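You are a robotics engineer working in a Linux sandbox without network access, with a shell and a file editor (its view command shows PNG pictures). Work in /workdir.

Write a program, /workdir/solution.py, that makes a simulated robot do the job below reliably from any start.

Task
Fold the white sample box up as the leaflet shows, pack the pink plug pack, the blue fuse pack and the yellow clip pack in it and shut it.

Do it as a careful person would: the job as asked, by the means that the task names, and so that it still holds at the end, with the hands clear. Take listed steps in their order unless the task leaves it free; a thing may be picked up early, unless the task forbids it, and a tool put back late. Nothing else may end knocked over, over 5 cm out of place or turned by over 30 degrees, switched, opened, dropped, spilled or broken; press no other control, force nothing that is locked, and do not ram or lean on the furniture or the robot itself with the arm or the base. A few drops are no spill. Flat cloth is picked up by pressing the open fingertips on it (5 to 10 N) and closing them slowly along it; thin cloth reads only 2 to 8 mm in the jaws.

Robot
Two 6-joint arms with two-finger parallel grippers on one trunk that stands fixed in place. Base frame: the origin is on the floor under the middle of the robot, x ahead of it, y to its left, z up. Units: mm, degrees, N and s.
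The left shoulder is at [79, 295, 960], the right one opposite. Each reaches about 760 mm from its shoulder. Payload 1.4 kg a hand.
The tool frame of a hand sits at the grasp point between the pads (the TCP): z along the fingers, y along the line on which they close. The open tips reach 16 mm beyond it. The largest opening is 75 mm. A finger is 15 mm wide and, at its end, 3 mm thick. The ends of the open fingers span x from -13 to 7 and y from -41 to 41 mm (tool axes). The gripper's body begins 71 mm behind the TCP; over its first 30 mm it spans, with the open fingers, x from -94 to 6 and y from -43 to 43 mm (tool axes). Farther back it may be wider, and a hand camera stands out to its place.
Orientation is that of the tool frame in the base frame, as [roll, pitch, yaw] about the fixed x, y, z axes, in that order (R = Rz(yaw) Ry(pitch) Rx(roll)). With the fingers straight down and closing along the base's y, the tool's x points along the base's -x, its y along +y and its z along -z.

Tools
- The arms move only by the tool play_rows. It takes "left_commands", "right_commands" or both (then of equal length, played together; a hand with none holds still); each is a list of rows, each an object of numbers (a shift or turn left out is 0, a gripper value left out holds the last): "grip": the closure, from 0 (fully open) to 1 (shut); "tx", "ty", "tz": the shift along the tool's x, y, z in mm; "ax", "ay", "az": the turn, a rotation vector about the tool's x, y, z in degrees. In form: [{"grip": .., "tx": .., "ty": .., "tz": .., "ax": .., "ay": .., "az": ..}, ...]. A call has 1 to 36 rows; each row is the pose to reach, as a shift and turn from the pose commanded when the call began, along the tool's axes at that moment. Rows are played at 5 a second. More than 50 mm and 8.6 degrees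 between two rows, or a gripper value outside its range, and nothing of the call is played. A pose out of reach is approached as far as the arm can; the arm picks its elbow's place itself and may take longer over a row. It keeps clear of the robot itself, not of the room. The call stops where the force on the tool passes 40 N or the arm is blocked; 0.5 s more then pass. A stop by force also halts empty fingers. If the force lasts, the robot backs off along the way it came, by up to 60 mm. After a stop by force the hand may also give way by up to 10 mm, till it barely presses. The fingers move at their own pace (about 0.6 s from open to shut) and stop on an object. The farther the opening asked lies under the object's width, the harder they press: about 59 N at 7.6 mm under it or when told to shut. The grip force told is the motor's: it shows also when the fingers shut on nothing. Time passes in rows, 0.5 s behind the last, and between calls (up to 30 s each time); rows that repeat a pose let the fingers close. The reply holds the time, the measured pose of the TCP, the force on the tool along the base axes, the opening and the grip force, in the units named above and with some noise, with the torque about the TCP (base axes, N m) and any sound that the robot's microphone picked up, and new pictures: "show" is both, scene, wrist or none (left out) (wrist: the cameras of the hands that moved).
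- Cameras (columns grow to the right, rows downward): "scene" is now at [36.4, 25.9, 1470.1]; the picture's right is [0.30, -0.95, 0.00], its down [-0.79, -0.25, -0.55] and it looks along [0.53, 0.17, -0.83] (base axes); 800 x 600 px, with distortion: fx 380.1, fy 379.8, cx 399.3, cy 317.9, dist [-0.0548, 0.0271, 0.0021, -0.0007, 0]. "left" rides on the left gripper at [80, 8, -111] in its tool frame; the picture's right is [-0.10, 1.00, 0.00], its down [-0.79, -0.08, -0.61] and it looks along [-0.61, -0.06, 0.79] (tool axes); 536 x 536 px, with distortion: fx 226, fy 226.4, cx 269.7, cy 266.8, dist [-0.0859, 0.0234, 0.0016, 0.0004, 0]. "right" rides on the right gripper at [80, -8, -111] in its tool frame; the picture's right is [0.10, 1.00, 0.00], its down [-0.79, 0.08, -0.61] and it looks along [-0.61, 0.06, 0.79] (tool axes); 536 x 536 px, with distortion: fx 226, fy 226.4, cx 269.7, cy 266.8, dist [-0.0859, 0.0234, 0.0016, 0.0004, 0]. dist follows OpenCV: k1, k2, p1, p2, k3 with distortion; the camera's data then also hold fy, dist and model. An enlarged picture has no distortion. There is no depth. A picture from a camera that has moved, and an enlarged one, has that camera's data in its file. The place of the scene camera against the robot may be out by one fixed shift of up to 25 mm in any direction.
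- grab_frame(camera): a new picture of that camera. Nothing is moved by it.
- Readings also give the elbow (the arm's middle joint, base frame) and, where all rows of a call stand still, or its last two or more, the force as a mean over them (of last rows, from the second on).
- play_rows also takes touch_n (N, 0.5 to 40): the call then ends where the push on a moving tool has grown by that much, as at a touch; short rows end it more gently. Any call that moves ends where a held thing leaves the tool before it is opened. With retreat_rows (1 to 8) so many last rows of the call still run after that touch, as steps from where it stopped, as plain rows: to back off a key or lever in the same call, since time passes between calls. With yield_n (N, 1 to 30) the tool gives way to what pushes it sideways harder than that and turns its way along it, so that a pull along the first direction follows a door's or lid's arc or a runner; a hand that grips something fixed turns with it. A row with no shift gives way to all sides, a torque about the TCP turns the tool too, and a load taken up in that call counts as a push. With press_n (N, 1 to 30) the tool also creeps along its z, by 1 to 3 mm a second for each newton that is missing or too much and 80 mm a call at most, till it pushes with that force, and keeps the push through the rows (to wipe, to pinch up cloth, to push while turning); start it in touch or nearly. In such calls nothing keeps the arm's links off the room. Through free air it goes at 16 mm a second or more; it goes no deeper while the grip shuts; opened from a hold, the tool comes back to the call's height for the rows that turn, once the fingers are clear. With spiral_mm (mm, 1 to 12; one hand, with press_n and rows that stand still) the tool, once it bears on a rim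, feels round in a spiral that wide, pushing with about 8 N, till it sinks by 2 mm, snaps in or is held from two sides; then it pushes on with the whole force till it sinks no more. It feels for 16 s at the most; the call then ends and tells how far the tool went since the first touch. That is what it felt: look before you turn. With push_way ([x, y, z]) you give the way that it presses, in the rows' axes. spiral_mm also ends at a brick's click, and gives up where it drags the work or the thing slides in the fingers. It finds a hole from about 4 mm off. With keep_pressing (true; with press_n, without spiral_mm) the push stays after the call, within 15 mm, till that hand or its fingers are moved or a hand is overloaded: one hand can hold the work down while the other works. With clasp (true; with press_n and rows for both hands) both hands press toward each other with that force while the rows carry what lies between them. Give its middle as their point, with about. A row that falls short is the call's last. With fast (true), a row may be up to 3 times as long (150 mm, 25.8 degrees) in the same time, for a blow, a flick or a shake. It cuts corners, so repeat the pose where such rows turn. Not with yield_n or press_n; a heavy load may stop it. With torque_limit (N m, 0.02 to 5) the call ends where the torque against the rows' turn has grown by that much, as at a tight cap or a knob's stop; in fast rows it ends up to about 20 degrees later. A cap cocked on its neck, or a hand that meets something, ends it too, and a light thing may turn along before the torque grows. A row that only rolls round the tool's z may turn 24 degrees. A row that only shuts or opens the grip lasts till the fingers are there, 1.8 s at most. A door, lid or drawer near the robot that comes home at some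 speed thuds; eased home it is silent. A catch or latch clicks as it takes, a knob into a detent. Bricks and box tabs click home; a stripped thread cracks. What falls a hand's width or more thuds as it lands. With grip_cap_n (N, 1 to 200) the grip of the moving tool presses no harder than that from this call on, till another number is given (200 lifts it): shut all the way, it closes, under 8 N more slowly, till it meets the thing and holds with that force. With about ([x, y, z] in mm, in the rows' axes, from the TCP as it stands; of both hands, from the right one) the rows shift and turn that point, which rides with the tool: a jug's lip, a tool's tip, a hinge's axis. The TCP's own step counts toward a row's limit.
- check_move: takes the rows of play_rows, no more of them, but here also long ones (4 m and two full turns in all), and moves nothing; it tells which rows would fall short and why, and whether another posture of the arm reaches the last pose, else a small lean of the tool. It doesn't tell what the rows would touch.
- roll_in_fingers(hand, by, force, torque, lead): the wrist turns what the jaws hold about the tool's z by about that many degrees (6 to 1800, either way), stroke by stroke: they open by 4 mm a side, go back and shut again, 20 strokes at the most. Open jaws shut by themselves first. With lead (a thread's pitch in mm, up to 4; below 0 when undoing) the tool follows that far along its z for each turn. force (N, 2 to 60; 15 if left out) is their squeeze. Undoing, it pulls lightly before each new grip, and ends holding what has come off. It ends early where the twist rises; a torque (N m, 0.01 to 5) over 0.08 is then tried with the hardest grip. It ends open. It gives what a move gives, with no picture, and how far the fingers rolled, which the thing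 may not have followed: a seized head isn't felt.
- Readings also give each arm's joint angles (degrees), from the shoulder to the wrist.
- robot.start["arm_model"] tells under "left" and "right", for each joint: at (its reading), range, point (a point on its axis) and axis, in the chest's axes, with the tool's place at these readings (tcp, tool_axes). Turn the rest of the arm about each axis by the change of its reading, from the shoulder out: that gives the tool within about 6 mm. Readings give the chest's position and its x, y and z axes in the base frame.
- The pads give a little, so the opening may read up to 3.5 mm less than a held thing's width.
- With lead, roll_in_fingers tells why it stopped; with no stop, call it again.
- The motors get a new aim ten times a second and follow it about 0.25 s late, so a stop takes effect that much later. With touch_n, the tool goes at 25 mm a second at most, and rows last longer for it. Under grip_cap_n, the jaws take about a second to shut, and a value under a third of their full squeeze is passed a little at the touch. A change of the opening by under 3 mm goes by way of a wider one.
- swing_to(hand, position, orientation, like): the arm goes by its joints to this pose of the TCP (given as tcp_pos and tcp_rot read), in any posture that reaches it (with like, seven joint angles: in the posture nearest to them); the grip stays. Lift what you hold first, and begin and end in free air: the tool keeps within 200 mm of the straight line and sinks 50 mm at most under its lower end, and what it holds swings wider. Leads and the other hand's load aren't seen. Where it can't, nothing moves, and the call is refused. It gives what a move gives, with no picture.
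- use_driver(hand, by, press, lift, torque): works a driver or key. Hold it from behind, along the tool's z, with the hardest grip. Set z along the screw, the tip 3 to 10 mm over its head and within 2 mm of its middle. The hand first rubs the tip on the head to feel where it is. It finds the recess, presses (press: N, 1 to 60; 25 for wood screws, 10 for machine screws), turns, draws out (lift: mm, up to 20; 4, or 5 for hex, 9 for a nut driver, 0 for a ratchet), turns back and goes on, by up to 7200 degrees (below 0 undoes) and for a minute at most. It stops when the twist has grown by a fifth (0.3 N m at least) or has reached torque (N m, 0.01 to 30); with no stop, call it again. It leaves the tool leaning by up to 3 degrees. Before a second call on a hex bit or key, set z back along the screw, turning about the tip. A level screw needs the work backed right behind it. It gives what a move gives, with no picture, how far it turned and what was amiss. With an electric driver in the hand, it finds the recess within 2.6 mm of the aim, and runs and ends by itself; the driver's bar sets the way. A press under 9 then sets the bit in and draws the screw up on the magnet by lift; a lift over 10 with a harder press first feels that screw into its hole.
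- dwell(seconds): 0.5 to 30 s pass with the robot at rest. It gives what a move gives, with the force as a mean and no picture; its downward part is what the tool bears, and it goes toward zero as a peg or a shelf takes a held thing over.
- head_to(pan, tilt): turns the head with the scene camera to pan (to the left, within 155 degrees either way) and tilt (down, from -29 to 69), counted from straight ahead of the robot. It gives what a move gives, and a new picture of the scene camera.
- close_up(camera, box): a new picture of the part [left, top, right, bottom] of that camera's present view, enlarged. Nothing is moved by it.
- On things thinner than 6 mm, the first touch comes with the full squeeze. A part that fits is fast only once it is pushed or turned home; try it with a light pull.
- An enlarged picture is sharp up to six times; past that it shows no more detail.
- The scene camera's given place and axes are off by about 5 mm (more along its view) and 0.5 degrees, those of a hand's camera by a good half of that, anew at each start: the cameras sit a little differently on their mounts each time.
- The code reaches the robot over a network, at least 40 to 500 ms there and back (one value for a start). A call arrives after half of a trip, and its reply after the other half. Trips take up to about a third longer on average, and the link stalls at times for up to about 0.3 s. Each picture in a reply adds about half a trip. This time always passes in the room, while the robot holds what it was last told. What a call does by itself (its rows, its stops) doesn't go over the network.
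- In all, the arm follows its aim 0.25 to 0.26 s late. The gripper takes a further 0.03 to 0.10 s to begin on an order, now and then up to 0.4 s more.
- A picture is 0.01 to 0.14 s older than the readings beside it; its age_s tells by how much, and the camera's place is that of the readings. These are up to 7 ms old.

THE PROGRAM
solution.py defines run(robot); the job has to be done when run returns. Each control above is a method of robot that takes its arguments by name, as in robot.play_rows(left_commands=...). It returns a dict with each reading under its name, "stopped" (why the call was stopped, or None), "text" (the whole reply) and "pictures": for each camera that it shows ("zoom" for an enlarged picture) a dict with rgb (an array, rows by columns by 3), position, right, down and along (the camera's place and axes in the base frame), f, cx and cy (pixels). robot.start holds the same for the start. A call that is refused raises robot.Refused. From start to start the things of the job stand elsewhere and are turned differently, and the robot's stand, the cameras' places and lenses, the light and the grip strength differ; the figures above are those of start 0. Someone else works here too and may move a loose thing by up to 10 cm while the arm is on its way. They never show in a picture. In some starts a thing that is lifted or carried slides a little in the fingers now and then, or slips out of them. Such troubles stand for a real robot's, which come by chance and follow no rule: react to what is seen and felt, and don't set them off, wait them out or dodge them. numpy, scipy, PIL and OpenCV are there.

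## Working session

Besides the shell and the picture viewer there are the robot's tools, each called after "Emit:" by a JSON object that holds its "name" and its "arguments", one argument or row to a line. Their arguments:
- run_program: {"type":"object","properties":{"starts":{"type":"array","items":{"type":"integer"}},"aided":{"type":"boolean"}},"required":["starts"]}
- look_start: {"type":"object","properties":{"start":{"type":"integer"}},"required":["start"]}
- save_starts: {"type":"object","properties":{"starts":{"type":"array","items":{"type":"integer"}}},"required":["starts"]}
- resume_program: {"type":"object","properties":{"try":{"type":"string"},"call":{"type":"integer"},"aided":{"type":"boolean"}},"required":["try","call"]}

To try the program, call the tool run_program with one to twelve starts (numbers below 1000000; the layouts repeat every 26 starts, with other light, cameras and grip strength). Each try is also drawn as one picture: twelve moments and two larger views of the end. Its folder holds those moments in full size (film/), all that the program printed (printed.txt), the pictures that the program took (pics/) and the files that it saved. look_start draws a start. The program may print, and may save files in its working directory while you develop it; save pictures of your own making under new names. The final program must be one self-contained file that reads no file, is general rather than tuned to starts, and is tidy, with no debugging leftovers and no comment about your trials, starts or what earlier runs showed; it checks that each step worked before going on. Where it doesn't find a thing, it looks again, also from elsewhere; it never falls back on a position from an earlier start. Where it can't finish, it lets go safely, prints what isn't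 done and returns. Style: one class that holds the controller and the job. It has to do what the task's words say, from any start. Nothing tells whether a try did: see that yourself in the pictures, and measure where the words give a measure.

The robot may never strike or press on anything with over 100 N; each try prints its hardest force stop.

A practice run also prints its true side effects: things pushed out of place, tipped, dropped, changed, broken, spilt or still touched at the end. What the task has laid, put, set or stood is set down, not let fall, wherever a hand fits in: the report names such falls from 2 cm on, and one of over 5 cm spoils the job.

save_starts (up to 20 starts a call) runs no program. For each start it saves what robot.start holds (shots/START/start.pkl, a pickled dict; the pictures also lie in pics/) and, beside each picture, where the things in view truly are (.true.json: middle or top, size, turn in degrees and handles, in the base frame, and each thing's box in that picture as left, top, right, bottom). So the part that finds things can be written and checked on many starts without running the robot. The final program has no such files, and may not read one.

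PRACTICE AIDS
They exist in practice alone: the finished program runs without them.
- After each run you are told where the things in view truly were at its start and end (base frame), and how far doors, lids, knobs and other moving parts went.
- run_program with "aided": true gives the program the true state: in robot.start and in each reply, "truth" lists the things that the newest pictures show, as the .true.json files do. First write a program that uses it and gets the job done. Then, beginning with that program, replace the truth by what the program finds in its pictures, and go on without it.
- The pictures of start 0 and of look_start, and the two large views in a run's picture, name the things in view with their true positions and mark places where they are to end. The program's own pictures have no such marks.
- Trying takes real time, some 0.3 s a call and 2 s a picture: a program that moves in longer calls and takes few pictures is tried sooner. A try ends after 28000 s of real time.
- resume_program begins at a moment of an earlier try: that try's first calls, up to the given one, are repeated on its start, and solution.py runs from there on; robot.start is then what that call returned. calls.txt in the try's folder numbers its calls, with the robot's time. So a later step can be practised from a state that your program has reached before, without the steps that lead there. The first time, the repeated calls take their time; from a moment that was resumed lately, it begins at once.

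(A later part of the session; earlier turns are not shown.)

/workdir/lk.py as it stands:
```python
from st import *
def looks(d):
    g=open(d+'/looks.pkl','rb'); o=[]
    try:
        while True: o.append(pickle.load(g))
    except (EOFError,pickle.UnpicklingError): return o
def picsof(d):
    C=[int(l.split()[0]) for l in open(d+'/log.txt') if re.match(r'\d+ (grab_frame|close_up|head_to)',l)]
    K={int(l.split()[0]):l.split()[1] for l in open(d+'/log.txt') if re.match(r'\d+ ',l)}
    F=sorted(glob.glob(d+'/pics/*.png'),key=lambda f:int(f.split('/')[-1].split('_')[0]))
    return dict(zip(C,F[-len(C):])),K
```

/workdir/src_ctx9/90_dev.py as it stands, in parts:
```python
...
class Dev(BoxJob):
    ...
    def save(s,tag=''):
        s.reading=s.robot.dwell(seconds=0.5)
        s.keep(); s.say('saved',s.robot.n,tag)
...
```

View /tmp/m.png

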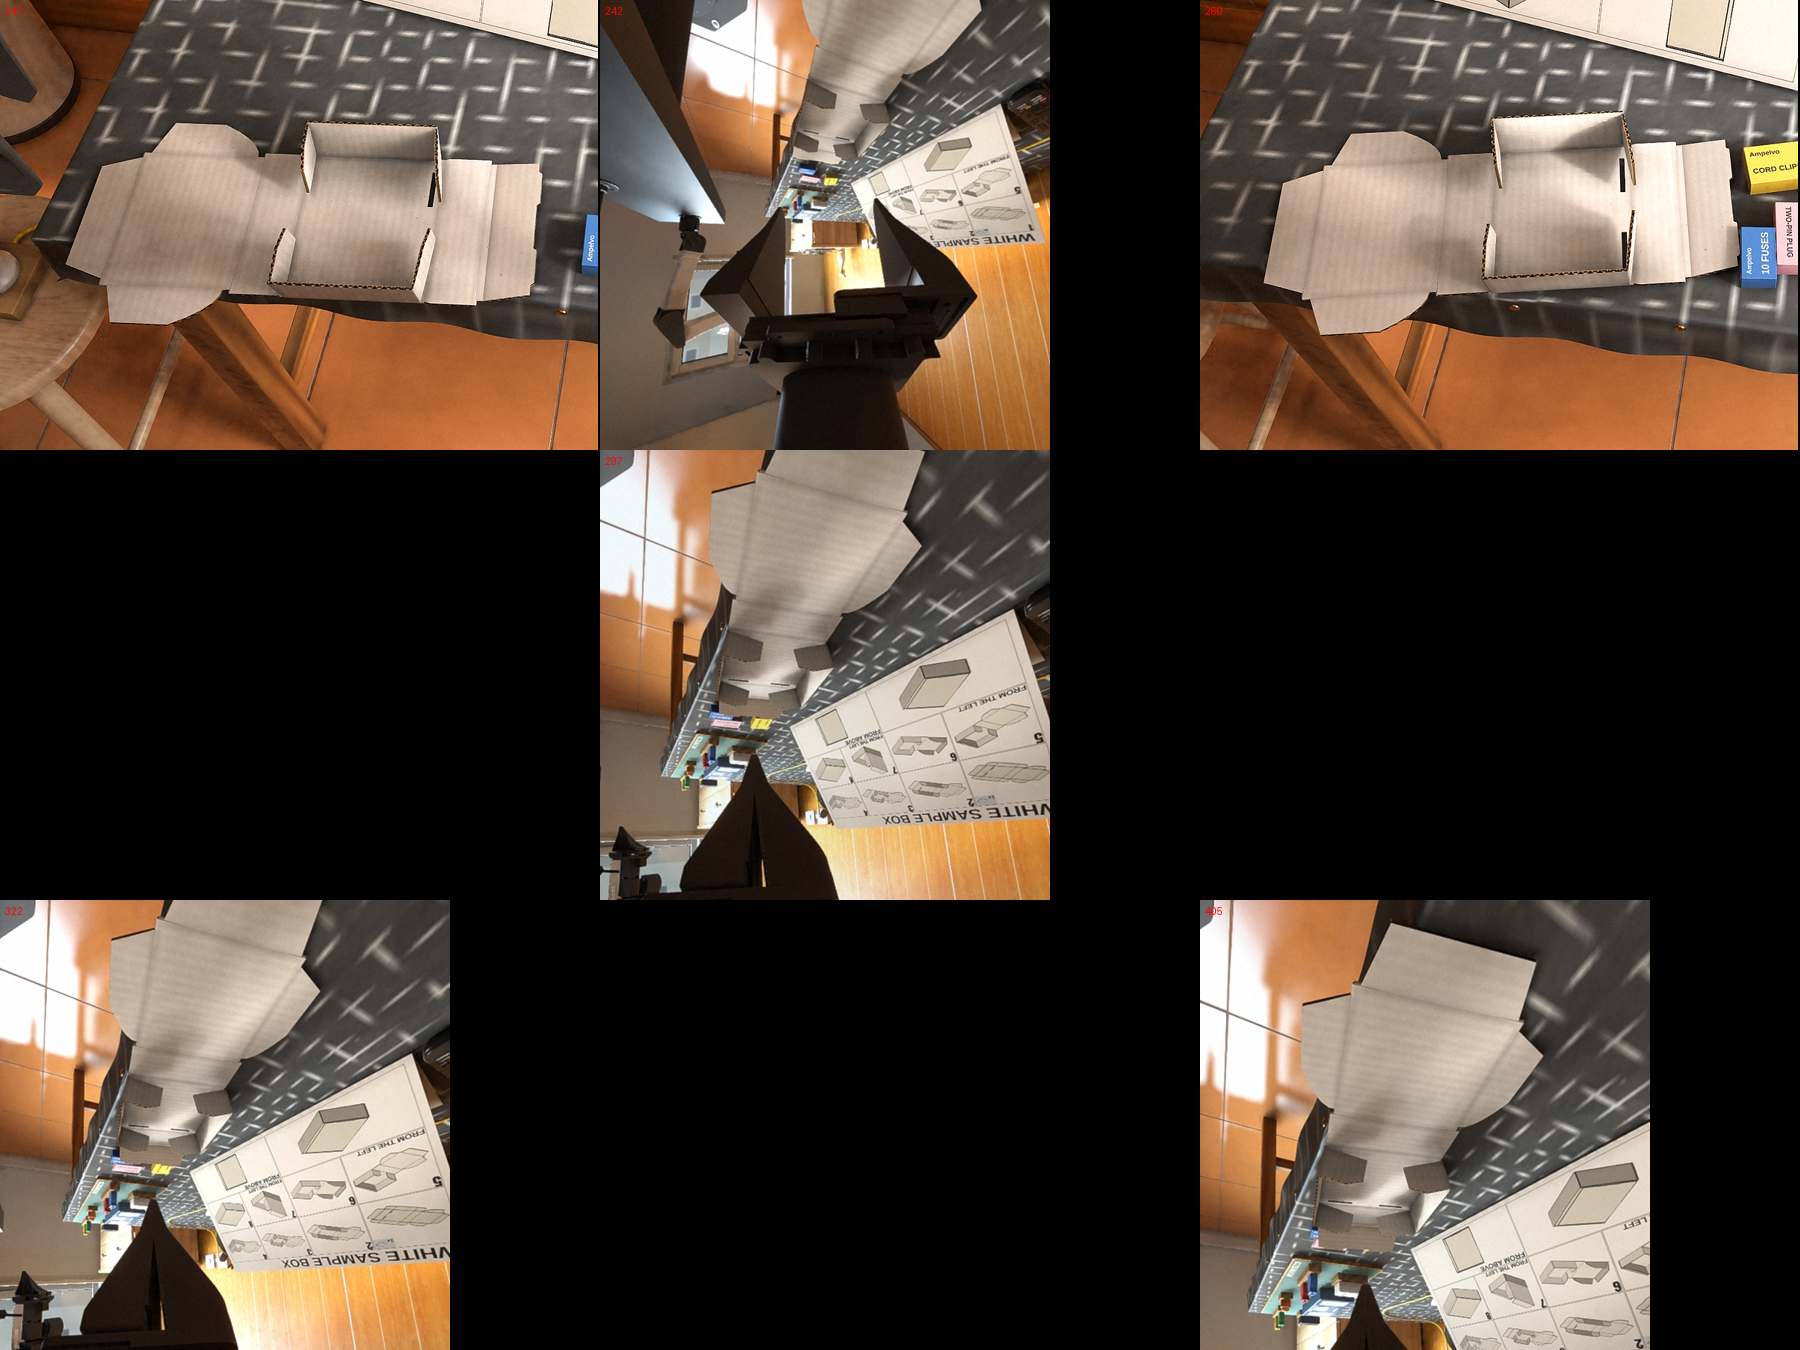

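```bash
cd /workdir; cat > /tmp/e.py <<'E'
from lk import *
from PIL import Image, ImageDraw
d='runs/083_start232'
P,K=picsof(d)
fs=[P[296],P[321],P[372],P[404],d+'/film/09_841s.png',d+'/film/10_1014s.png']
W=Image.new('RGB',(2100,1050))
for i,k in enumerate(fs):
    im=Image.open(k); im.thumbnail((700,525)); ImageDraw.Draw(im).text((5,5),str(k),fill=(255,0,0)); W.paste(im,(i%3*700,i//3*525))
W.save('/tmp/m.png')
E
PYTHONPATH=$PYTHONPATH:. python3 /tmp/e.py; for r in runs/08[123]_start*; do echo -n "$r: "; awk '/follow right \[101/{p=1} p&&/off/{printf "%s ", $0; p=0}' $r/log.txt | sed 's/#   off//g' | cut -c1-80 | tr '\n' ' '; grep 'LOOK' $r/log.txt | grep 'rim=' | head -4 | sed 's/.*\]//' | tr '\n' '|'; echo; done
```

```text
runs/081_start156:  [ 1.7 -2.2  2.7]  [ 1.4 -1.9  2.5]   rim=6 | front=4 rim=6 | front=47 rim=4 | front=91 rim=90 |
runs/081_start165:  [ 0.6 -3.7  0.3]   rim=5 | rim=8 | front=44 rim=8 | front=90 rim=79 |
runs/081_start25:  [ 2.6 -3.4 -1.2]   rim=5 | rim=13 | front=46 rim=14 | front=90 rim=91 |
runs/081_start39:  [ 0.3 -3.1  1.2]   rim=7 | front=44 rim=7 | front=90 rim=78 |
runs/081_start40:  [ 2.  -1.7 -0.3]   rim=8 | front=50 rim=8 | front=91 rim=89 |
runs/081_start41:  [ 1.  -6.4 -2.2]   rim=2 | rim=4 | rim=8 | front=49 rim=8 |
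runs/081_start42:  [ 4.8 -3.2 -1. ]   rim=6 | front=48 rim=6 | front=91 rim=69 |
runs/081_start43:  [ 3.9 -4.1 -1.5]   rim=6 | front=50 rim=8 | front=90 rim=87 |
runs/081_start47:  [-0.1 -2.9  1.6]   rim=5 | rim=10 | front=42 rim=10 | front=91 rim=74 |
runs/081_start48:  [ 3.4 -3.1 -2.1]   rim=4 | rim=11 | front=43 rim=11 | front=91 rim=87 |
runs/081_start49:  [1.  2.9 1.4]  [0.9 1.1 1.3]   rim=6 | front=22 rim=9 | front=43 rim=11 | front=55 rim=30 |
runs/081_start50:  [-3.7 -0.8  6.4]   rim=6 | front=51 rim=6 | front=90 rim=86 |
runs/082_start209:  [ 0.5 -2.7 -0.1]   rim=3 | rim=8 | front=49 rim=8 | front=91 rim=80 |
runs/082_start210:  [ 1.7 -2.3  1.6]   rim=9 | front=42 rim=9 | front=90 rim=74 |
runs/082_start211:  [ 1.7 -3.   1.6]   rim=4 | rim=7 | front=50 rim=7 | front=91 rim=72 |
runs/082_start212:  [ 1.3 -2.9  1.2]   rim=5 | rim=12 | front=46 rim=12 | front=91 rim=80 |
runs/082_start213:  [ 0.5 -1.8  0.5]   rim=7 | front=48 rim=10 | front=48 rim=12 | front=49 rim=12 |
runs/082_start217:  [ 0.3 -2.1  2.2]   rim=6 | front=50 rim=6 | front=91 rim=72 |
runs/082_start219:  [ 1.8 -1.6  2.3]   rim=8 | front=50 rim=10 | front=55 rim=48 | front=90 rim=90 |
runs/082_start67:  [ 1.2 -2.5 -0.3]   rim=8 | front=49 rim=8 | front=89 rim=80 |
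runs/082_start73:  [ 1.1 -1.1  2.1]   rim=4 | rim=10 | front=46 rim=12 | front=91 rim=82 |
runs/082_start74:  [ 4.7 -1.5 -0.2]  [ 3.6 -1.6 -0.6]   rim=6 | front=23 rim=10 | front=44 rim=8 | front=91 rim=87 |
runs/082_start75:  [ 0.8 -2.2  1.2]   rim=7 | front=50 rim=10 | front=91 rim=88 |
runs/082_start76:  [-2.4 -0.3  6.9]   rim=5 | rim=10 | front=42 rim=8 | front=90 rim=86 |
runs/083_start232:  [-3.   1.5  9.6]  [-1.5  1.5  4.6]  [-0.7  0.7  4.7]  [-2.   3.3  4.7]  [0.6 1.  rim=6 | front=1 rim=15 | front=2 rim=20 | front=2 rim=20 |
runs/083_start234:  [ 3.1 -0.4  1.1]   rim=8 | front=43 rim=8 | front=91 rim=54 |
runs/083_start238:  [ 1.4 -2.6  0. ]   rim=5 | rim=10 | front=48 rim=10 | front=54 rim=63 |
runs/083_start239:  [ 1.6 -2.5  0.9]   rim=6 | front=50 rim=8 | front=89 rim=87 |
runs/083_start240:  [ 2.3 -3.4 -2.1]   rim=7 | front=48 rim=7 | front=91 rim=90 |
runs/083_start242:  [ 2.1 -1.4  0.8]   rim=5 | rim=10 | front=42 rim=13 | front=91 rim=51 |
runs/083_start243:  [-0.7 -3.8 -0.7]   rim=2 | rim=7 | front=49 rim=8 | front=91 rim=76 |
runs/083_start244:  [ 3.1 -2.7 -0.5]   rim=5 | rim=14 | front=40 rim=14 | front=54 rim=55 |
runs/083_start246:  [ 1.4 -2.9  0.4]   rim=5 | rim=10 | front=48 rim=10 | front=91 rim=90 |
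runs/083_start65:  [ 1.  -2.6  1.3]   rim=6 | front=43 rim=8 | front=90 rim=75 |
runs/083_start66:  [ 1.2 -3.1 -1.9]   rim=6 | front=52 rim=8 | front=91 rim=83 |
runs/083_start68:  [ 2.3 -3.6 -0.2]   rim=4 | rim=9 | front=45 rim=9 | front=91 rim=88 |
```

View /tmp/m.png

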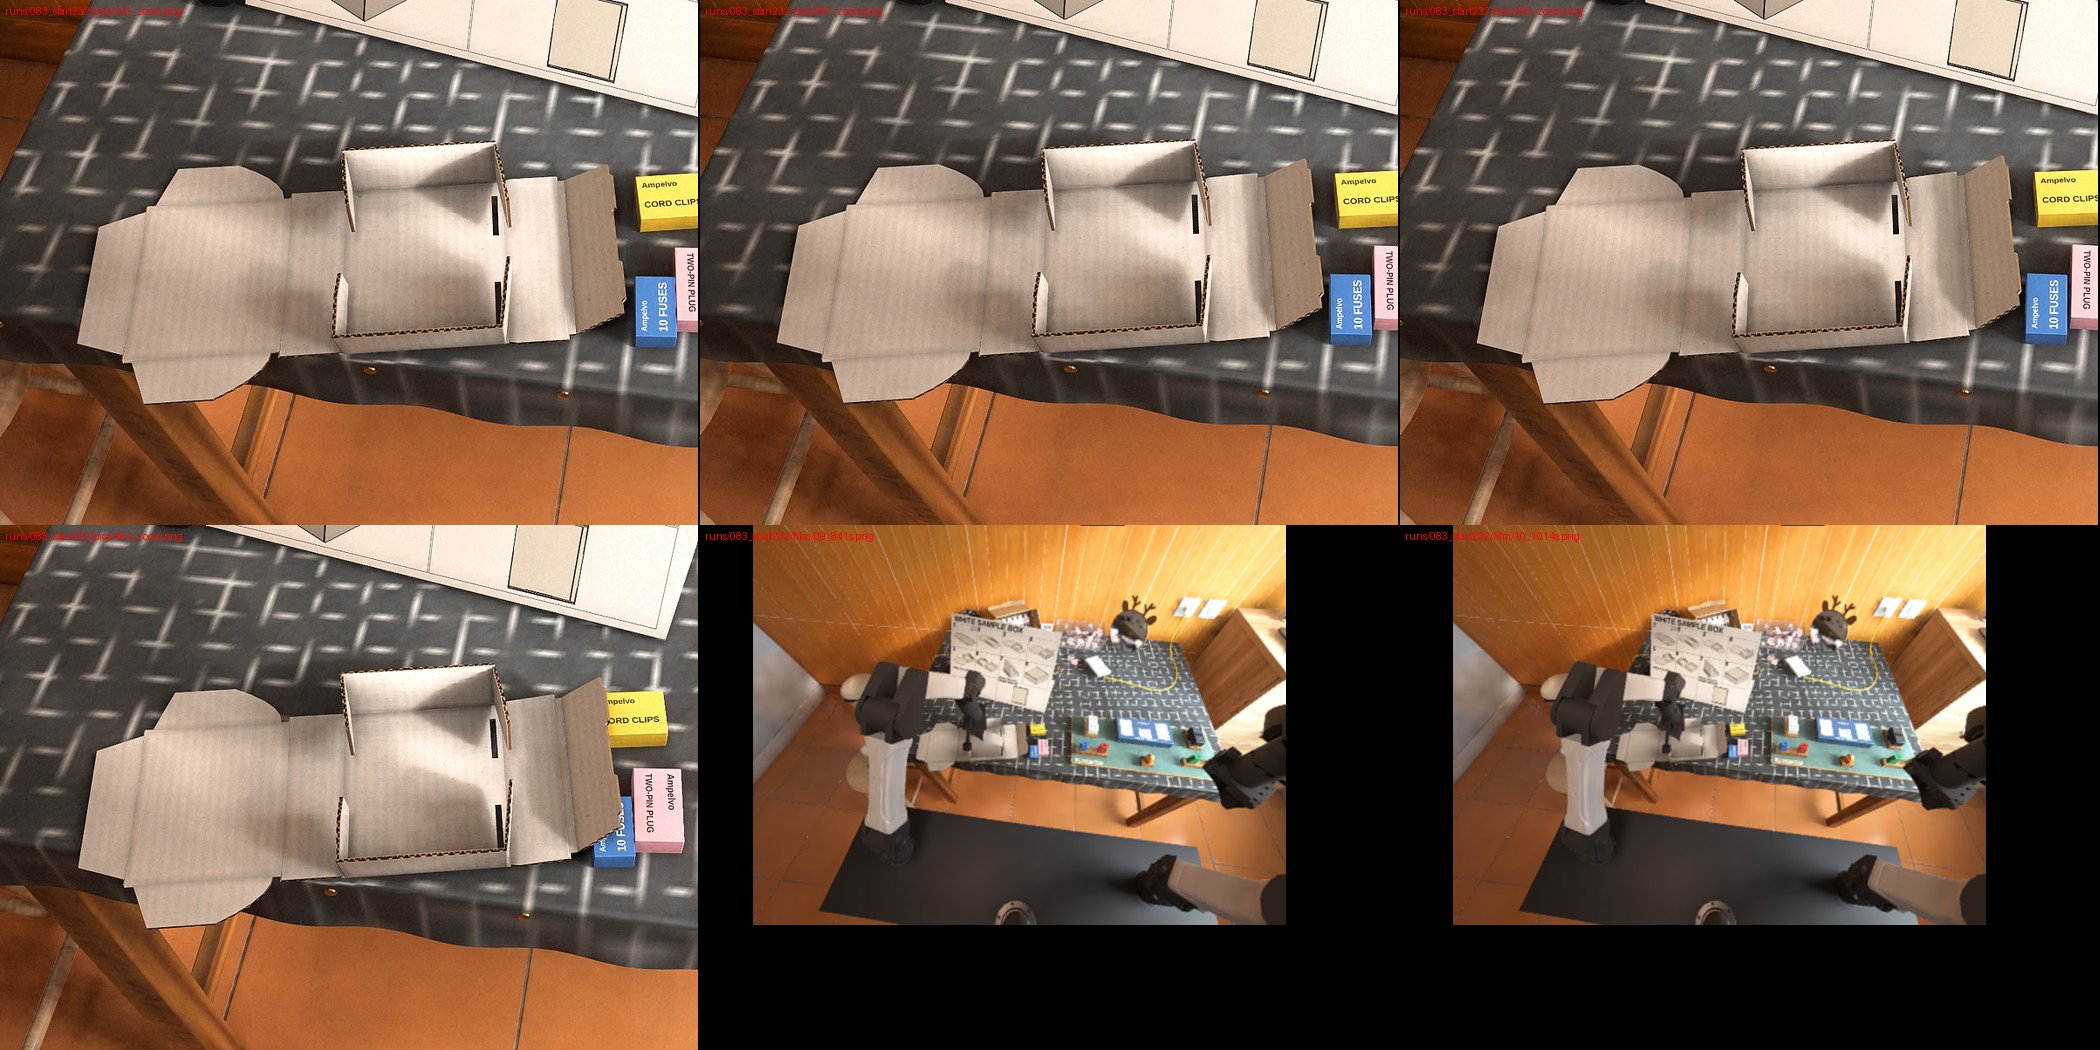

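```bash
cd /workdir; cp -r src src_ctx20; for r in runs/07[89]_start* runs/08[123]_start*; do n=$(grep -c '#   carry' $r/log.txt 2>/dev/null); [ "${n:-0}" -gt 3 ] && { echo "== $r"; awk '/#   carry/{p=1} p' $r/log.txt | grep '#   carry\|ASTRAY\|pack .* 20 \|PACK' | cut -c1-100 | head -16; }; done 2>/dev/null | head -120; echo; for r in runs/08[123]_start*; do grep '   pack \(pink\|blue\|yell\)  (' $r/log.txt | tail -3 | sed 's/.*pack \(....\) *(array(\[\([^]]*\)\]).*/\1 \2/' | tr -s ' ' | tr '\n' '|'; echo; done
```

```text
== runs/078_start104
#   carry pink plug pack left 36 lean 7 [ 25. -23.   0.]
# 507   pack pink 20 (array([  91.6, -192.3,   70.4]), array([62, 36, 19]))
#   carry blue fuse pack left 30 lean 42 [26. 23.  0.]
# 523   pack blue 20 (array([ 246.1, -138.6,    7.9]), array([50, 30, 18]))
#   carry yellow clip pack left 55 lean 37 [-36.  -3. -90.]
# 543   pack yell 20 (array([212.2, -71.5, -46.3]), array([55, 40, 19]))
#   carry yellow clip pack left 55 lean 6 [-36.  -3. -90.]
# 559   pack yell 20 (array([-45.8,  -3.1, -92.1]), array([55, 40, 19]))
== runs/078_start105
#   carry pink plug pack left 36 lean 14 [ 25.  23. 180.]
# 555   pack pink 20 (array([-103.7, -164.6,   25. ]), array([62, 36, 19]))
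#   carry blue fuse pack right 30 lean 6 [ -70. -125.  180.]
# 572   pack blue 20 (array([ -29.5, -218.1,  -85.6]), array([50, 30, 18]))
#   carry blue fuse pack left 50 lean 18 [ 26. -23. 180.]
# 593   pack blue 20 (array([ -68.6, -127. ,  179.8]), array([50, 30, 18]))
#   carry yellow clip pack right 55 lean 25 [-36.   3. -90.]
# 613   pack yell 20 (array([  50. , -253.9,  -90.5]), array([55, 40, 19]))
== runs/078_start106
#   carry pink plug pack right 36 lean 9 [-25.  23.   0.]
# 664   pack pink 20 False
# 664   ASTRAY Astray the pink plug pack is not where it was
#   carry pink plug pack right 36 lean 9 [-25.  23.   0.]
# 669   pack pink 20 False
#   carry blue fuse pack right 50 lean 18 [-26. -23.   0.]
# 685   pack blue 20 (array([ -49.2, -223.8,   -4.1]), array([50, 30, 18]))
#   carry yellow clip pack right 40 lean 19 [36.  3. 90.]
# 708   pack yell 20 (array([  26.2, -251.6,   59.5]), array([55, 40, 19]))
== runs/078_start110
#   carry pink plug pack left 36 lean 42 [25. 23.  0.]
# 518   pack pink 20 False
# 518   ASTRAY Astray the pink plug pack is not where it was
#   carry pink plug pack left 36 lean 42 [25. 23.  0.]
# 523   pack pink 20 False
#   carry blue fuse pack right 50 lean 18 [ 26. -23. 180.]
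# 541   pack blue 20 (array([ 213.1, -203.3,   76.5]), array([50, 30, 18]))
#   carry yellow clip pack left 55 lean 12 [-36.   3. -90.]
# 559   pack yell 20 (array([  42.4, -197.4,  -78.7]), array([55, 40, 19]))
#   carry yellow clip pack left 55 lean 0 [-36.   3. -90.]
# 575   pack yell 20 (array([-45.4,   3.9, -91.2]), array([55, 40, 19]))
== runs/078_start111
#   carry pink plug pack left 36 lean 42 [ 25.  23. 180.]
# 462   pack pink 20 False
# 462   ASTRAY Astray the pink plug pack is not where it was
#   carry pink plug pack left 36 lean 42 [ 25.  23. 180.]
# 467   pack pink 20 False
#   carry blue fuse pack right 30 lean 19 [ 26. -23.   0.]
# 490   pack blue 20 (array([  51.1, -328.3,   14.5]), array([50, 30, 18]))
#   carry yellow clip pack right 55 lean 6 [-36.   3. -90.]
# 507   pack yell 20 (array([  72.5, -220.6,  -62.2]), array([55, 40, 19]))
== runs/078_start113
#   carry pink plug pack left 36 lean 19 [-25.  23. 180.]
# 546   pack pink 20 (array([ -67.9, -175.2,  104.4]), array([62, 36, 19]))
#   carry blue fuse pack right 30 lean 9 [ -70. -125.    0.]
# 569   pack blue 20 (array([  -4.2, -247.7,   84.5]), array([50, 30, 18]))
#   carry blue fuse pack left 50 lean 25 [-26. -23.   0.]
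# 587   pack blue 20 (array([ -68. , -126.6,    3.7]), array([50, 30, 18]))
#   carry yellow clip pack right 55 lean 42 [36.  3. 90.]
# 607   pack yell 20 (array([  70. , -195.1,   81.4]), array([55, 40, 19]))
== runs/078_start114
#   carry pink plug pack left 36 lean 7 [-25.  23. 180.]
# 495   pack pink 20 (array([  10.6, -243.1,   27.4]), array([62, 36, 19]))
#   carry blue fuse pack right 50 lean 14 [-26. -23.   0.]
# 513   pack blue 20 (array([  81.7, -230.6,  -83.2]), array([50, 30, 18]))
# 520   ASTRAY Astray the right hand was stopped
#   carry blue fuse pack left 50 lean 7 [-26. -23. 180.]
# 527   pack blue 20 (array([  29.7, -144.4,  -49. ]), array([50, 30, 18]))
#   carry yellow clip pack left 55 lean 36 [ 36.   3. -90.]
# 548   pack yell 20 (array([ 153.1, -197.2,  -86. ]), array([55, 40, 19]))
== runs/078_start115
#   carry pink plug pack left 36 lean 14 [-25.  23.   0.]
# 613   pack pink 20 (array([-136.4, -187.4,  -59.3]), array([62, 36, 19]))
#   carry blue fuse pack left 30 lean 25 [-26. -23.   0.]
# 632   pack blue 20 False
# 632   ASTRAY Astray the blue fuse pack is not where it was
#   carry blue fuse pack left 30 lean 25 [-26. -23.   0.]
# 637   pack blue 20 (array([ -95.6, -285.2,  -23.7]), array([50, 30, 18]))
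#   carry yellow clip pack left 55 lean 24 [ 36.   3. -90.]
# 657   pack yell 20 (array([ -59.1, -236.4,  -92.5]), array([55, 40, 19]))
== runs/079_start109
#   carry pink plug pack left 36 lean 7 [-25.  23.   0.]
# 487   pack pink 20 (array([ -78.8, -212.8,   55.4]), array([62, 36, 19]))
#   carry blue fuse pack right 30 lean 25 [ -70. -125.    0.]
# 505   pack blue 20 (array([ -25.2, -310.1,  -14.9]), array([50, 30, 18]))
#   carry blue fuse pack left 50 lean 25 [-26. -23.   0.]
# 521   pack blue 20 False
#   carry yellow clip pack left 55 lean 36 [36.  3. 90.]
# 537   pack yell 20 (array([  35.4, -254.1,   57.8]), array([55, 40, 19]))
== runs/079_start116
#   carry pink plug pack left 36 lean 7 [-25.  23.   0.]
# 536   pack pink 20 (array([ -88.4, -130.6,  -89.3]), array([62, 36, 19]))
#   carry blue fuse pack left 50 lean 36 [-26. -23. 180.]
# 557   pack blue 20 (array([ -29.6, -213.3, -107.4]), array([50, 30, 18]))
#   carry yellow clip pack left 40 lean 24 [ 36.   3. -90.]
# 574   pack yell 20 False
# 574   ASTRAY Astray the yellow clip pack is not where it was
#   carry yellow clip pack left 40 lean 24 [ 36.   3. -90.]
# 582   pack yell 20 False
== runs/079_start131
#   carry pink plug pack left 36 lean 14 [ 25.  23. 180.]
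# 519   pack pink 20 (array([ -80.6, -200.8,   34.5]), array([62, 36, 19]))
#   carry pink plug pack left 36 lean 14 [ 25.  23. 180.]
# 539   pack pink 20 (array([  33.8,   25.9, -179.8]), array([62, 36, 19]))
#   carry blue fuse pack right 30 lean 0 [ -70. -125.  180.]
# 556   pack blue 20 (array([  -4.5, -246.4,  -78.2]), array([50, 30, 18]))
#   carry blue fuse pack left 50 lean 25 [ 26. -23. 180.]
# 577   pack blue 20 (array([ -63.4, -126. , -177.1]), array([50, 30, 18]))
#   carry yellow clip pack right 55 lean 24 [-36.   3. -90.]
# 598   pack yell 20 (array([  78.8, -271.8,  -83.7]), array([55, 40, 19]))
== runs/079_start132
#   carry pink plug pack right 36 lean 9 [-25.  23.   0.]
# 538   pack pink 20 (array([-113.9, -176.2,   59.1]), array([62, 36, 19]))
#   carry blue fuse pack right 50 lean 14 [-26. -23.   0.]
# 554   pack blue 20 (array([ -36.2, -213.4,   -5.9]), array([50, 30, 18]))
#   carry blue fuse pack right 50 lean 9 [-26. -23.   0.]
# 572   pack blue 20 False
#   carry yellow clip pack right 55 lean 24 [36.  3. 90.]
# 594   pack yell 20 (array([  35.9, -246. ,   57.3]), array([55, 40, 19]))
== runs/079_start136
#   carry pink plug pack left 36 lean 37 [-25.  23.   0.]

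pink -21.5, 28. , -179.7|blue -27. , -19.7, -0. |yell 35.1, -9.8, -90.7|
pink -25.9, -28.6, 2. |blue -20.7, 24.1, 179.9|yell 36.4, 9.2, 89.7|
pink -25.4, 23.9, 179.6|blue -26.2, -25. , 0.3|yell 35.4, -9.7, 89.4|
pink -27.2, 25.3, 0.3|blue -26. , -25.7, -0.7|yell 35.3, -7.7, 92. |
pink 25.6, 26.4, 179.7|blue 25.2, -22.2, 1.9|yell -35.9, -14.8, 89.8|
pink 23.9, 24. , 0.7|blue 24.7, -23.9, 1. |yell -34. , -14.2, 90.7|
pink 26.7, 23.2, 0.9|blue 27. , -22.8, 0.7|yell -35.8, -11.9, -89. |
pink -24.9, -24.6, -178.6|blue -25.9, 21. , -178.8|yell 36. , 11.7, 89.2|
pink 24.2, -28.9, -2. |blue 26.3, 22. , -1.1|yell -34. , 9. , 88.7|
pink 27.5, -28.6, 179.2|blue 29.5, 22.1, 0.9|yell -35.6, 8.5, -89.3|
pink 1.6, -302.6, -10.5|blue -54.7, -212.3, -70.6|yell 83.8, -208. , 69.9|
pink 25.1, -24.2, -8.7|blue 25.8, 23.7, -0.4|yell -34.9, 8.1, 91.4|
pink 28.9, 24.1, 179.3|blue 30.6, -20. , -4.8|yell -31.4, -9.3, -91.1|
pink 26.4, 24.8, 179.2|blue 25.1, -24.2, 178.4|yell -36.8, -6.9, 88.4|
pink -24.5, 22.2, -1.3|blue -27.3, -20.7, -2.5|yell 34.5, -9.1, 88.9|
pink -23.1, 24.9, -179.4|blue -28.7, -20.3, -179.2|yell 34.1, -7.7, 88.8|
pink -26.8, 28. , -1.7|blue -25.1, -21.5, -0.1|yell 32.6, -8.2, 89.8|
pink -26.2, -17.5, 0.3|blue -22.8, 29.3, 179.3|yell 39.3, 17.2, 89.2|
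pink 23.4, 23.9, 179.9|blue 26.9, -25.2, -0.9|yell -36.6, -9.2, -90.7|
pink 25. , -22.3, 1.1|blue 23.4, 28.3, 179.3|yell -35.4, 13.6, -89.8|
pink -24.9, 24.9, -0.6|blue -25.3, -22.8, -2.1|yell 33.1, -8.7, 88.6|
pink 26.8, -17.6, -177.9|blue 27.5, 29.7, 1.6|yell -34. , 14.8, -89.5|
pink 24. , 24.5, 0.6|blue 25.8, -22.4, 0.8|yell -39.3, -10.7, 89.5|
pink 22.7, 22.3, -5.9|blue 25.3, -19.8, -179.4|yell -35.6, -6.6, -86.2|
pink -75. , -252.8, -6.4|blue -91.6, -187.6, -2.5|yell 0.8, -251.7, -78.8|
blue 42.6, 61.8, -2.1|blue 45.5, 62.2, -2.5|yell 101.9, 37.4, 91.8|
pink 27.5, 25.4, 178.8|blue 25.1, -21.7, 178.3|yell -34.8, -10.4, 88.8|
pink -25.2, 27.2, -0.6|blue -26.6, -21.8, -0.4|yell 32.3, -8.5, 88.7|
pink -24.8, -17.7, -0.4|blue -25.9, 28.1, -179.8|yell 32.6, 13.5, -89.5|
pink 26. , -18.2, 0.1|blue 24.7, 27.7, 1.3|yell -35.1, 15.5, -89.9|
pink -27.3, -18.7, -179.9|blue -24.2, 27.8, 179.6|yell 34.2, 14.2, 90.4|
pink -25.9, -18. , 0.5|blue -25.5, 28.9, -179.2|yell 35. , 15.8, -88.9|
pink -24.6, 22.9, -179.5|blue -27.5, -22.1, 179.1|yell 35.1, -9.2, -92.8|
pink -23.4, -20.2, 4.7|blue -24.2, 25.2, -0.4|yell 36.9, 15.6, 90.1|
pink 21.8, 26.4, 179. |blue 26. , -20.8, -0. |yell -35.7, -8.7, 89.1|
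pink -25.3, -19. , -1.3|blue -26.9, 25.4, -179.8|yell 32.4, 15.4, -87.9|
```

```bash
cd /workdir; cat src/30_hold.py; cat src/70_lid.py; sed -n 1,200p dry2.py | head -90
```

```text
    # ---------------------------------------------------------------- holding the box down

    @staticmethod
    def merged(*bulks):
        """One set of balls out of several, each of which may hold many poses."""
        return (np.vstack([c.reshape(-1, 3) for c, _ in bulks]),
                np.concatenate([np.broadcast_to(r, c.shape[:-1]).ravel() for c, r in bulks]))

    def raised(self, angles=None):
        """The panels that do not lie flat."""
        return [n for n in PANELS if self.panel_pose(n, angles)[2, 2] < 0.99]

    def plan_hold(self, hand, spots, force, work, stages):
        """The best pose in which shut fingers press on one of some spots, and how much room it has.

        It keeps clear of the balls that the working hand sweeps, and of the panels at each of some stages.
        """
        spot, way, lean, spin = (a.ravel() for a in np.meshgrid(
            range(len(spots)), np.arange(0, 360, 15), np.arange(10, 59, 8), np.arange(0, 360, 30)))
        rotations = turn("z", way) @ turn("y", lean) @ turn("z", spin) @ DOWN
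        corners = np.c_[np.clip(-40 * rotations[:, 2, :2], (-6, -2.7), (7, 2.7)), np.full(len(spot), TIP)]
        tools = placed(np.array([[*s, CARD] for s in spots])[spot], rotations, corners)
        aims = self.pushing(hand, tools, [0, 0, -force])
        room = np.minimum(self.reach_room(hand, tools), self.reach_room(hand, aims) + 12)
        cost = 0.12 * lean + 1.0 * spot + self.whims(len(spot))
        best = (-np.inf, -np.inf, None)
        for k in np.argsort(cost - np.minimum(room, 25)):
            if min(room[k], 25) - cost[k] <= best[0]:
                break
            bulk = self.bulk(hand, tools[k], 0)
            least = min(25, room[k], self.world_gap(bulk) + 5, self.gap(bulk, work) - 12)
            if least - cost[k] > best[0]:
                least = min(least, self.gap(self.bulk(hand, aims[k], 0), work) - 10,
                            *(self.card_gap(bulk, self.raised(s), s) + 15 for s in stages if self.raised(s)))
            if least - cost[k] > best[0]:
                best = (least - cost[k], least, tools[k])
        return best[1:]

    def hold_for(self, strokes, spots, force, stages, go):
        """Choose one of some strokes, and press the box down with the other hand, clear of it.

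        A stroke is its merit, its hand, and that hand's poses, aims and openings.
        """
        best, tried = (-np.inf, None, None), []
        for stroke in strokes:
            merit, hand, tools, aims, openings = stroke[:5]
            if merit <= best[0] or len(tried) == 8:
                break
            if any(h == hand and norm(to_step(inv(t) @ tools[0])[3:]) < 35 for h, t in tried):
                continue
            tried.append((hand, tools[0]))
            some = np.linspace(0, len(tools) - 1, 5).round().astype(int)
            work = self.merged(*[self.bulk(hand, np.array([tools[k], aims[k], pose([0, 0, 45]) @ tools[k]]), openings[k])
                                 for k in some])
            room, hold = self.plan_hold(other(hand), spots, force, work, stages)
            if room > 5 and merit + min(room - 18, 0) > best[0]:
                best = (merit + min(room - 18, 0), stroke[1:], hold)
        _, stroke, hold = best
        if stroke is None:
            raise Astray("there is no room for both hands at the box")
        holder = other(stroke[0])
        go(holder, pose([0, 0, 14]) @ hold, 0)
        self.move(holder, [pose([0, 0, -4]) @ hold, self.pushing(holder, hold, [0, 0, -force])], 10.0)
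        self.holder = holder
        return stroke

    def let_up(self, hand):
        """Take the load off the holding hand and lift it a little."""
        tool, self.holder = inv(self.box) @ self.where(hand), None
        self.move(hand, [tool, pose([0, 0, 18]) @ tool], 14.0)

    # ---------------------------------------------------------------- the lid

    def lid_rise(self):
        """By how many degrees the lid stands open."""
        return 180 - self.angle["back"] - self.angle["lid"]

    def clamp_front(self, front):
        self.begin(front, CLAMP, self.approach, grip_cap_n=40)
        if not 4 < self.reading["right_gripper_width"] < 15:
            raise Astray("the box's front wall was missed")

    def right_ear(self, ear):
        """Push a back ear in again that the fingers have nudged outward while packing; the back wall would catch under it."""
        def act():
            hand, crease, flip, tilt = self.straddle_way("lid", AT_BACK)
            self.begin((hand, pose([30 * np.sign(PANELS[ear][1][0]), 0, 0]) @ crease, flip, tilt), PUSH_EAR, self.approach)

        self.look(ear)
        self.repeat(act, [ear], lambda: self.angle[ear] > 86.5, 2, None)
        self.angle[ear] = np.clip(self.angle[ear], 88, 98)

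    def raise_back(self):
        """Tip the box, get under its lid and raise the back wall by it; the wall sinks back about halfway.

        If the wall has caught under an ear, the lid has bent instead, and the wall itself is lifted.
        """
        front, back = self.straddle_way("lid", AT_FRONT), self.straddle_way("lid", AT_BACK)
        under, lift = (UNDER_BACK, LIFT_BACK) if self.angle["lid"] > 30 else (UNDER_LID, LIFT_LID)
        self.clamp_front(front)
        self.follow(front, TIP_BOX)
        self.angle["back"] += 14
        self.begin(back, under, self.travel)
        self.follow(front, HOLD_BOX)
        self.angle["back"] = 46
        self.follow(back, lift)
        self.follow(front, CLAMP[::-1])

    def turn_lid(self, front, back):
        """Turn the back wall and the lid over the box, till the flap is a little above the front wall.

        A lid whose crease is bent already is pushed close to it, or the wall lags and the wings land on the ears.
        """
        last_rows = TURN_LID[-2:]
        if self.lid_rise() > 70:
            rows, clamped = (TURN_BENT_LID, 4) if self.angle["lid"] > 30 and self.setbacks % 2 == 0 else (TURN_LID, 6)
            self.clamp_front(front)
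            self.follow(front, HOLD_BOX)
            self.begin(back, rows[:clamped], self.travel)
            self.follow(front, STOP_FRONT)
            last_rows = rows[clamped:]
        else:
            self.begin(front, [TAKE_FLAP[0], TOUCH_FRONT], self.approach, grip_cap_n=40)
            self.begin(back, TURN_LID[-5:-2], self.travel)
        self.angle.update(back=55, lid=35)
        if norm(self.follow(back, last_rows)) > 8:
            raise Astray("a wing of the lid has caught")

    def tuck_flap(self, front, play):
        """Fold the flap in and lower the lid, till the flap's end is behind the front wall.

        The box first slides by some play, up to the hand that backs it.
        """
        for again in range(3):
            farther = np.clip(play, -2, 4) + 0.08 * abs(front[3]) + 2 * min(self.setbacks, 2) + 3 * again
            if self.follow(front, [(out - farther, *rest) for out, *rest in FOLD_FLAP[2 if again else 0:]])[2] < 3.5:
                return
        raise Astray("the lid's flap has landed on the front wall")

    def press_lid(self, front, rows):
        """Press the lid down, and feel whether it comes flush with the front wall."""
        self.lid_flush = self.follow(front, rows)[2] < 1.8
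        self.follow(front, LEAVE_LID)

    def close_lid(self):
        """Turn the lid over, tuck its flap behind the front wall and press it flush; the sprung flap keeps it shut."""
        front, back = self.straddle_way("lid", AT_FRONT), self.straddle_way("lid", AT_BACK)
        if self.lid_rise() < 16:
            self.begin(front, [LEAVE_LID[-1], PRESS_LID[2]], self.approach)
            self.press_lid(front, PRESS_LID[3:])
        else:
            self.turn_lid(front, back)
            self.follow(front, TAKE_FLAP)
            play = self.follow(back, STOP_BACK)[0] - 1
            self.holder = "left"
            self.tuck_flap(front, play)
            self.press_lid(front, PRESS_LID)
            self.follow(back, STOP_BACK[-3:0:-1])
            self.holder = None
        self.angle.update(back=87, lid=93, flap=87)

    def lid_shut(self):
        """Whether the lid was felt to come flush, and is clearly seen to have stayed down."""
        return self.lid_flush and self.lid_rise() < 3 and self.clear > 0.15

    def shut_box(self):
        for ear in ("near back ear", "far back ear"):
            self.right_ear(ear)
        self.repeat(self.raise_back, ["lid", "back"], lambda: self.angle["back"] > 30, 5, "the box's back wall would not rise")
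        self.repeat(self.close_lid, ["lid", "back"], self.lid_shut, 6, "the lid would not stay shut")
# planning dry run from the calibrated state of each layout
import os,sys,pickle,base64,numpy as np,time,glob,io,contextlib,traceback
sys.path.insert(0,'/workdir')
src=open('/workdir/dry.py').read().split('S.DRY=True')[0]; exec(src)
S.DRY=True; S.LIMIT=9999
def first_state(s):
    d=[d for d in sorted(glob.glob(f'/workdir/runs/07[23]_start{s}'))][-1]; g=open(d+'/looks.pkl','rb'); o=None
    while True:
        l=pickle.load(g)
        if l['panels']: break
        o=l
    f=sorted(glob.glob(d+'/pics/*_scene.png'),key=lambda f:int(f.split('/')[-1].split('_')[0]))
    f=[p for p in f if int(p.split('/')[-1].split('_')[0])>0][0]
    return o['state'],cv2.imread(f)[...,::-1]
class Plan(Dev):
    out=[]
    def read_angles(s,views,n,*o):
        a=s.angle
        if s.did!=n: return
        s.did=None
        if 'side' in n: a[n]=33 if a[n]<20 else 66 if a[n]<50 else 78
        elif ' ear' in n: a[n]=88; a[o[0]]=66
        elif 'wing' in n: a[n]=40 if a[n]<20 else 90
        elif n=='flap': a[n]=58
        elif n=='rim' and a[n]<5: a[n]=12
    did=None
    def pinch(s,p,*a): super().pinch(p,*a); s.did=p
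    def sweep_ear(s,p): super().sweep_ear(p); s.did=p
    def roll_front(s): super().roll_front(); s.clicks=2
    def right_side(s,p):
        s.press_ears([p.replace('side','back ear')],8); s.angle[p]=80; s.clear_hands()
    def slide_box(s,shift):
        super().slide_box(shift); s.out.append('SLIDE%s'%to_step(shift)[[0,1,5]].round().astype(int).tolist())
    def make_room(s,*st):
        r=s.step_room(st[0],pose()[None])[0]; s.out.append('%s%.0f'%(short(st[0]),r)); super().make_room(*st)
        if r<=0: s.out.append('>%.0f'%s.step_room(st[0],pose()[None])[0])
    def plan_pinch(s,*a):
        top,way=super().plan_pinch(*a)
        if top<26: s.out.append('(%s top%d %s)'%(short(a[0]),top,way and way[0][0]+str(way[3])))
        return top,way
    def plan_stow(s,name,mirror):
        p=super().plan_stow(name,mirror); s.out.append('%s%.0f%s'%(p[0][0],s.plan_carry(p[0],p[-1])[0],p[1][0])); return p
    def straddle_way(s,*a):
        w=super().straddle_way(*a); s.out.append('tilt%d'%w[3]); return w
def one(k):
    global STATE
    st,im=first_state(k); STATE=base64.b64encode(st).decode(); os.makedirs(f'/tmp/dry/{k}',exist_ok=True); os.chdir(f'/tmp/dry/{k}'); os.system('rm -f *')
    j=Plan(Mock(),STATE); j.out=[]; j.lens['scene']['rgb']=im; j.survey_table(); t=time.time(); o=io.StringIO()
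    for h in HANDS: j.sag[h]*=0
    with contextlib.redirect_stdout(o):
        j.get_ready=lambda:None
        try: j.run()
        except Exception: print(traceback.format_exc()[-500:])
    P=j.table@j.box; out=[a for a,b in zip(j.out,[0]+j.out) if a!=b]
    return '%d: '%k+' '.join(out)+' || end %s edge%+.0f %.0fs sim%.0f '%(to_step(P)[[0,1,5]].round(),P[0,3]-apply(j.table,j.ground)[:,0].min(),time.time()-t,j.robot.r.t)+' / '.join(dict.fromkeys(o.getvalue().replace('The box is folded, packed and shut.','').split('\n')))[:300]
if __name__=='__main__':
    from multiprocessing import Pool
    with Pool(2) as p:
        for r in p.imap(one,[int(a) for a in sys.argv[1:]] or range(13)): print(r,flush=True)
```

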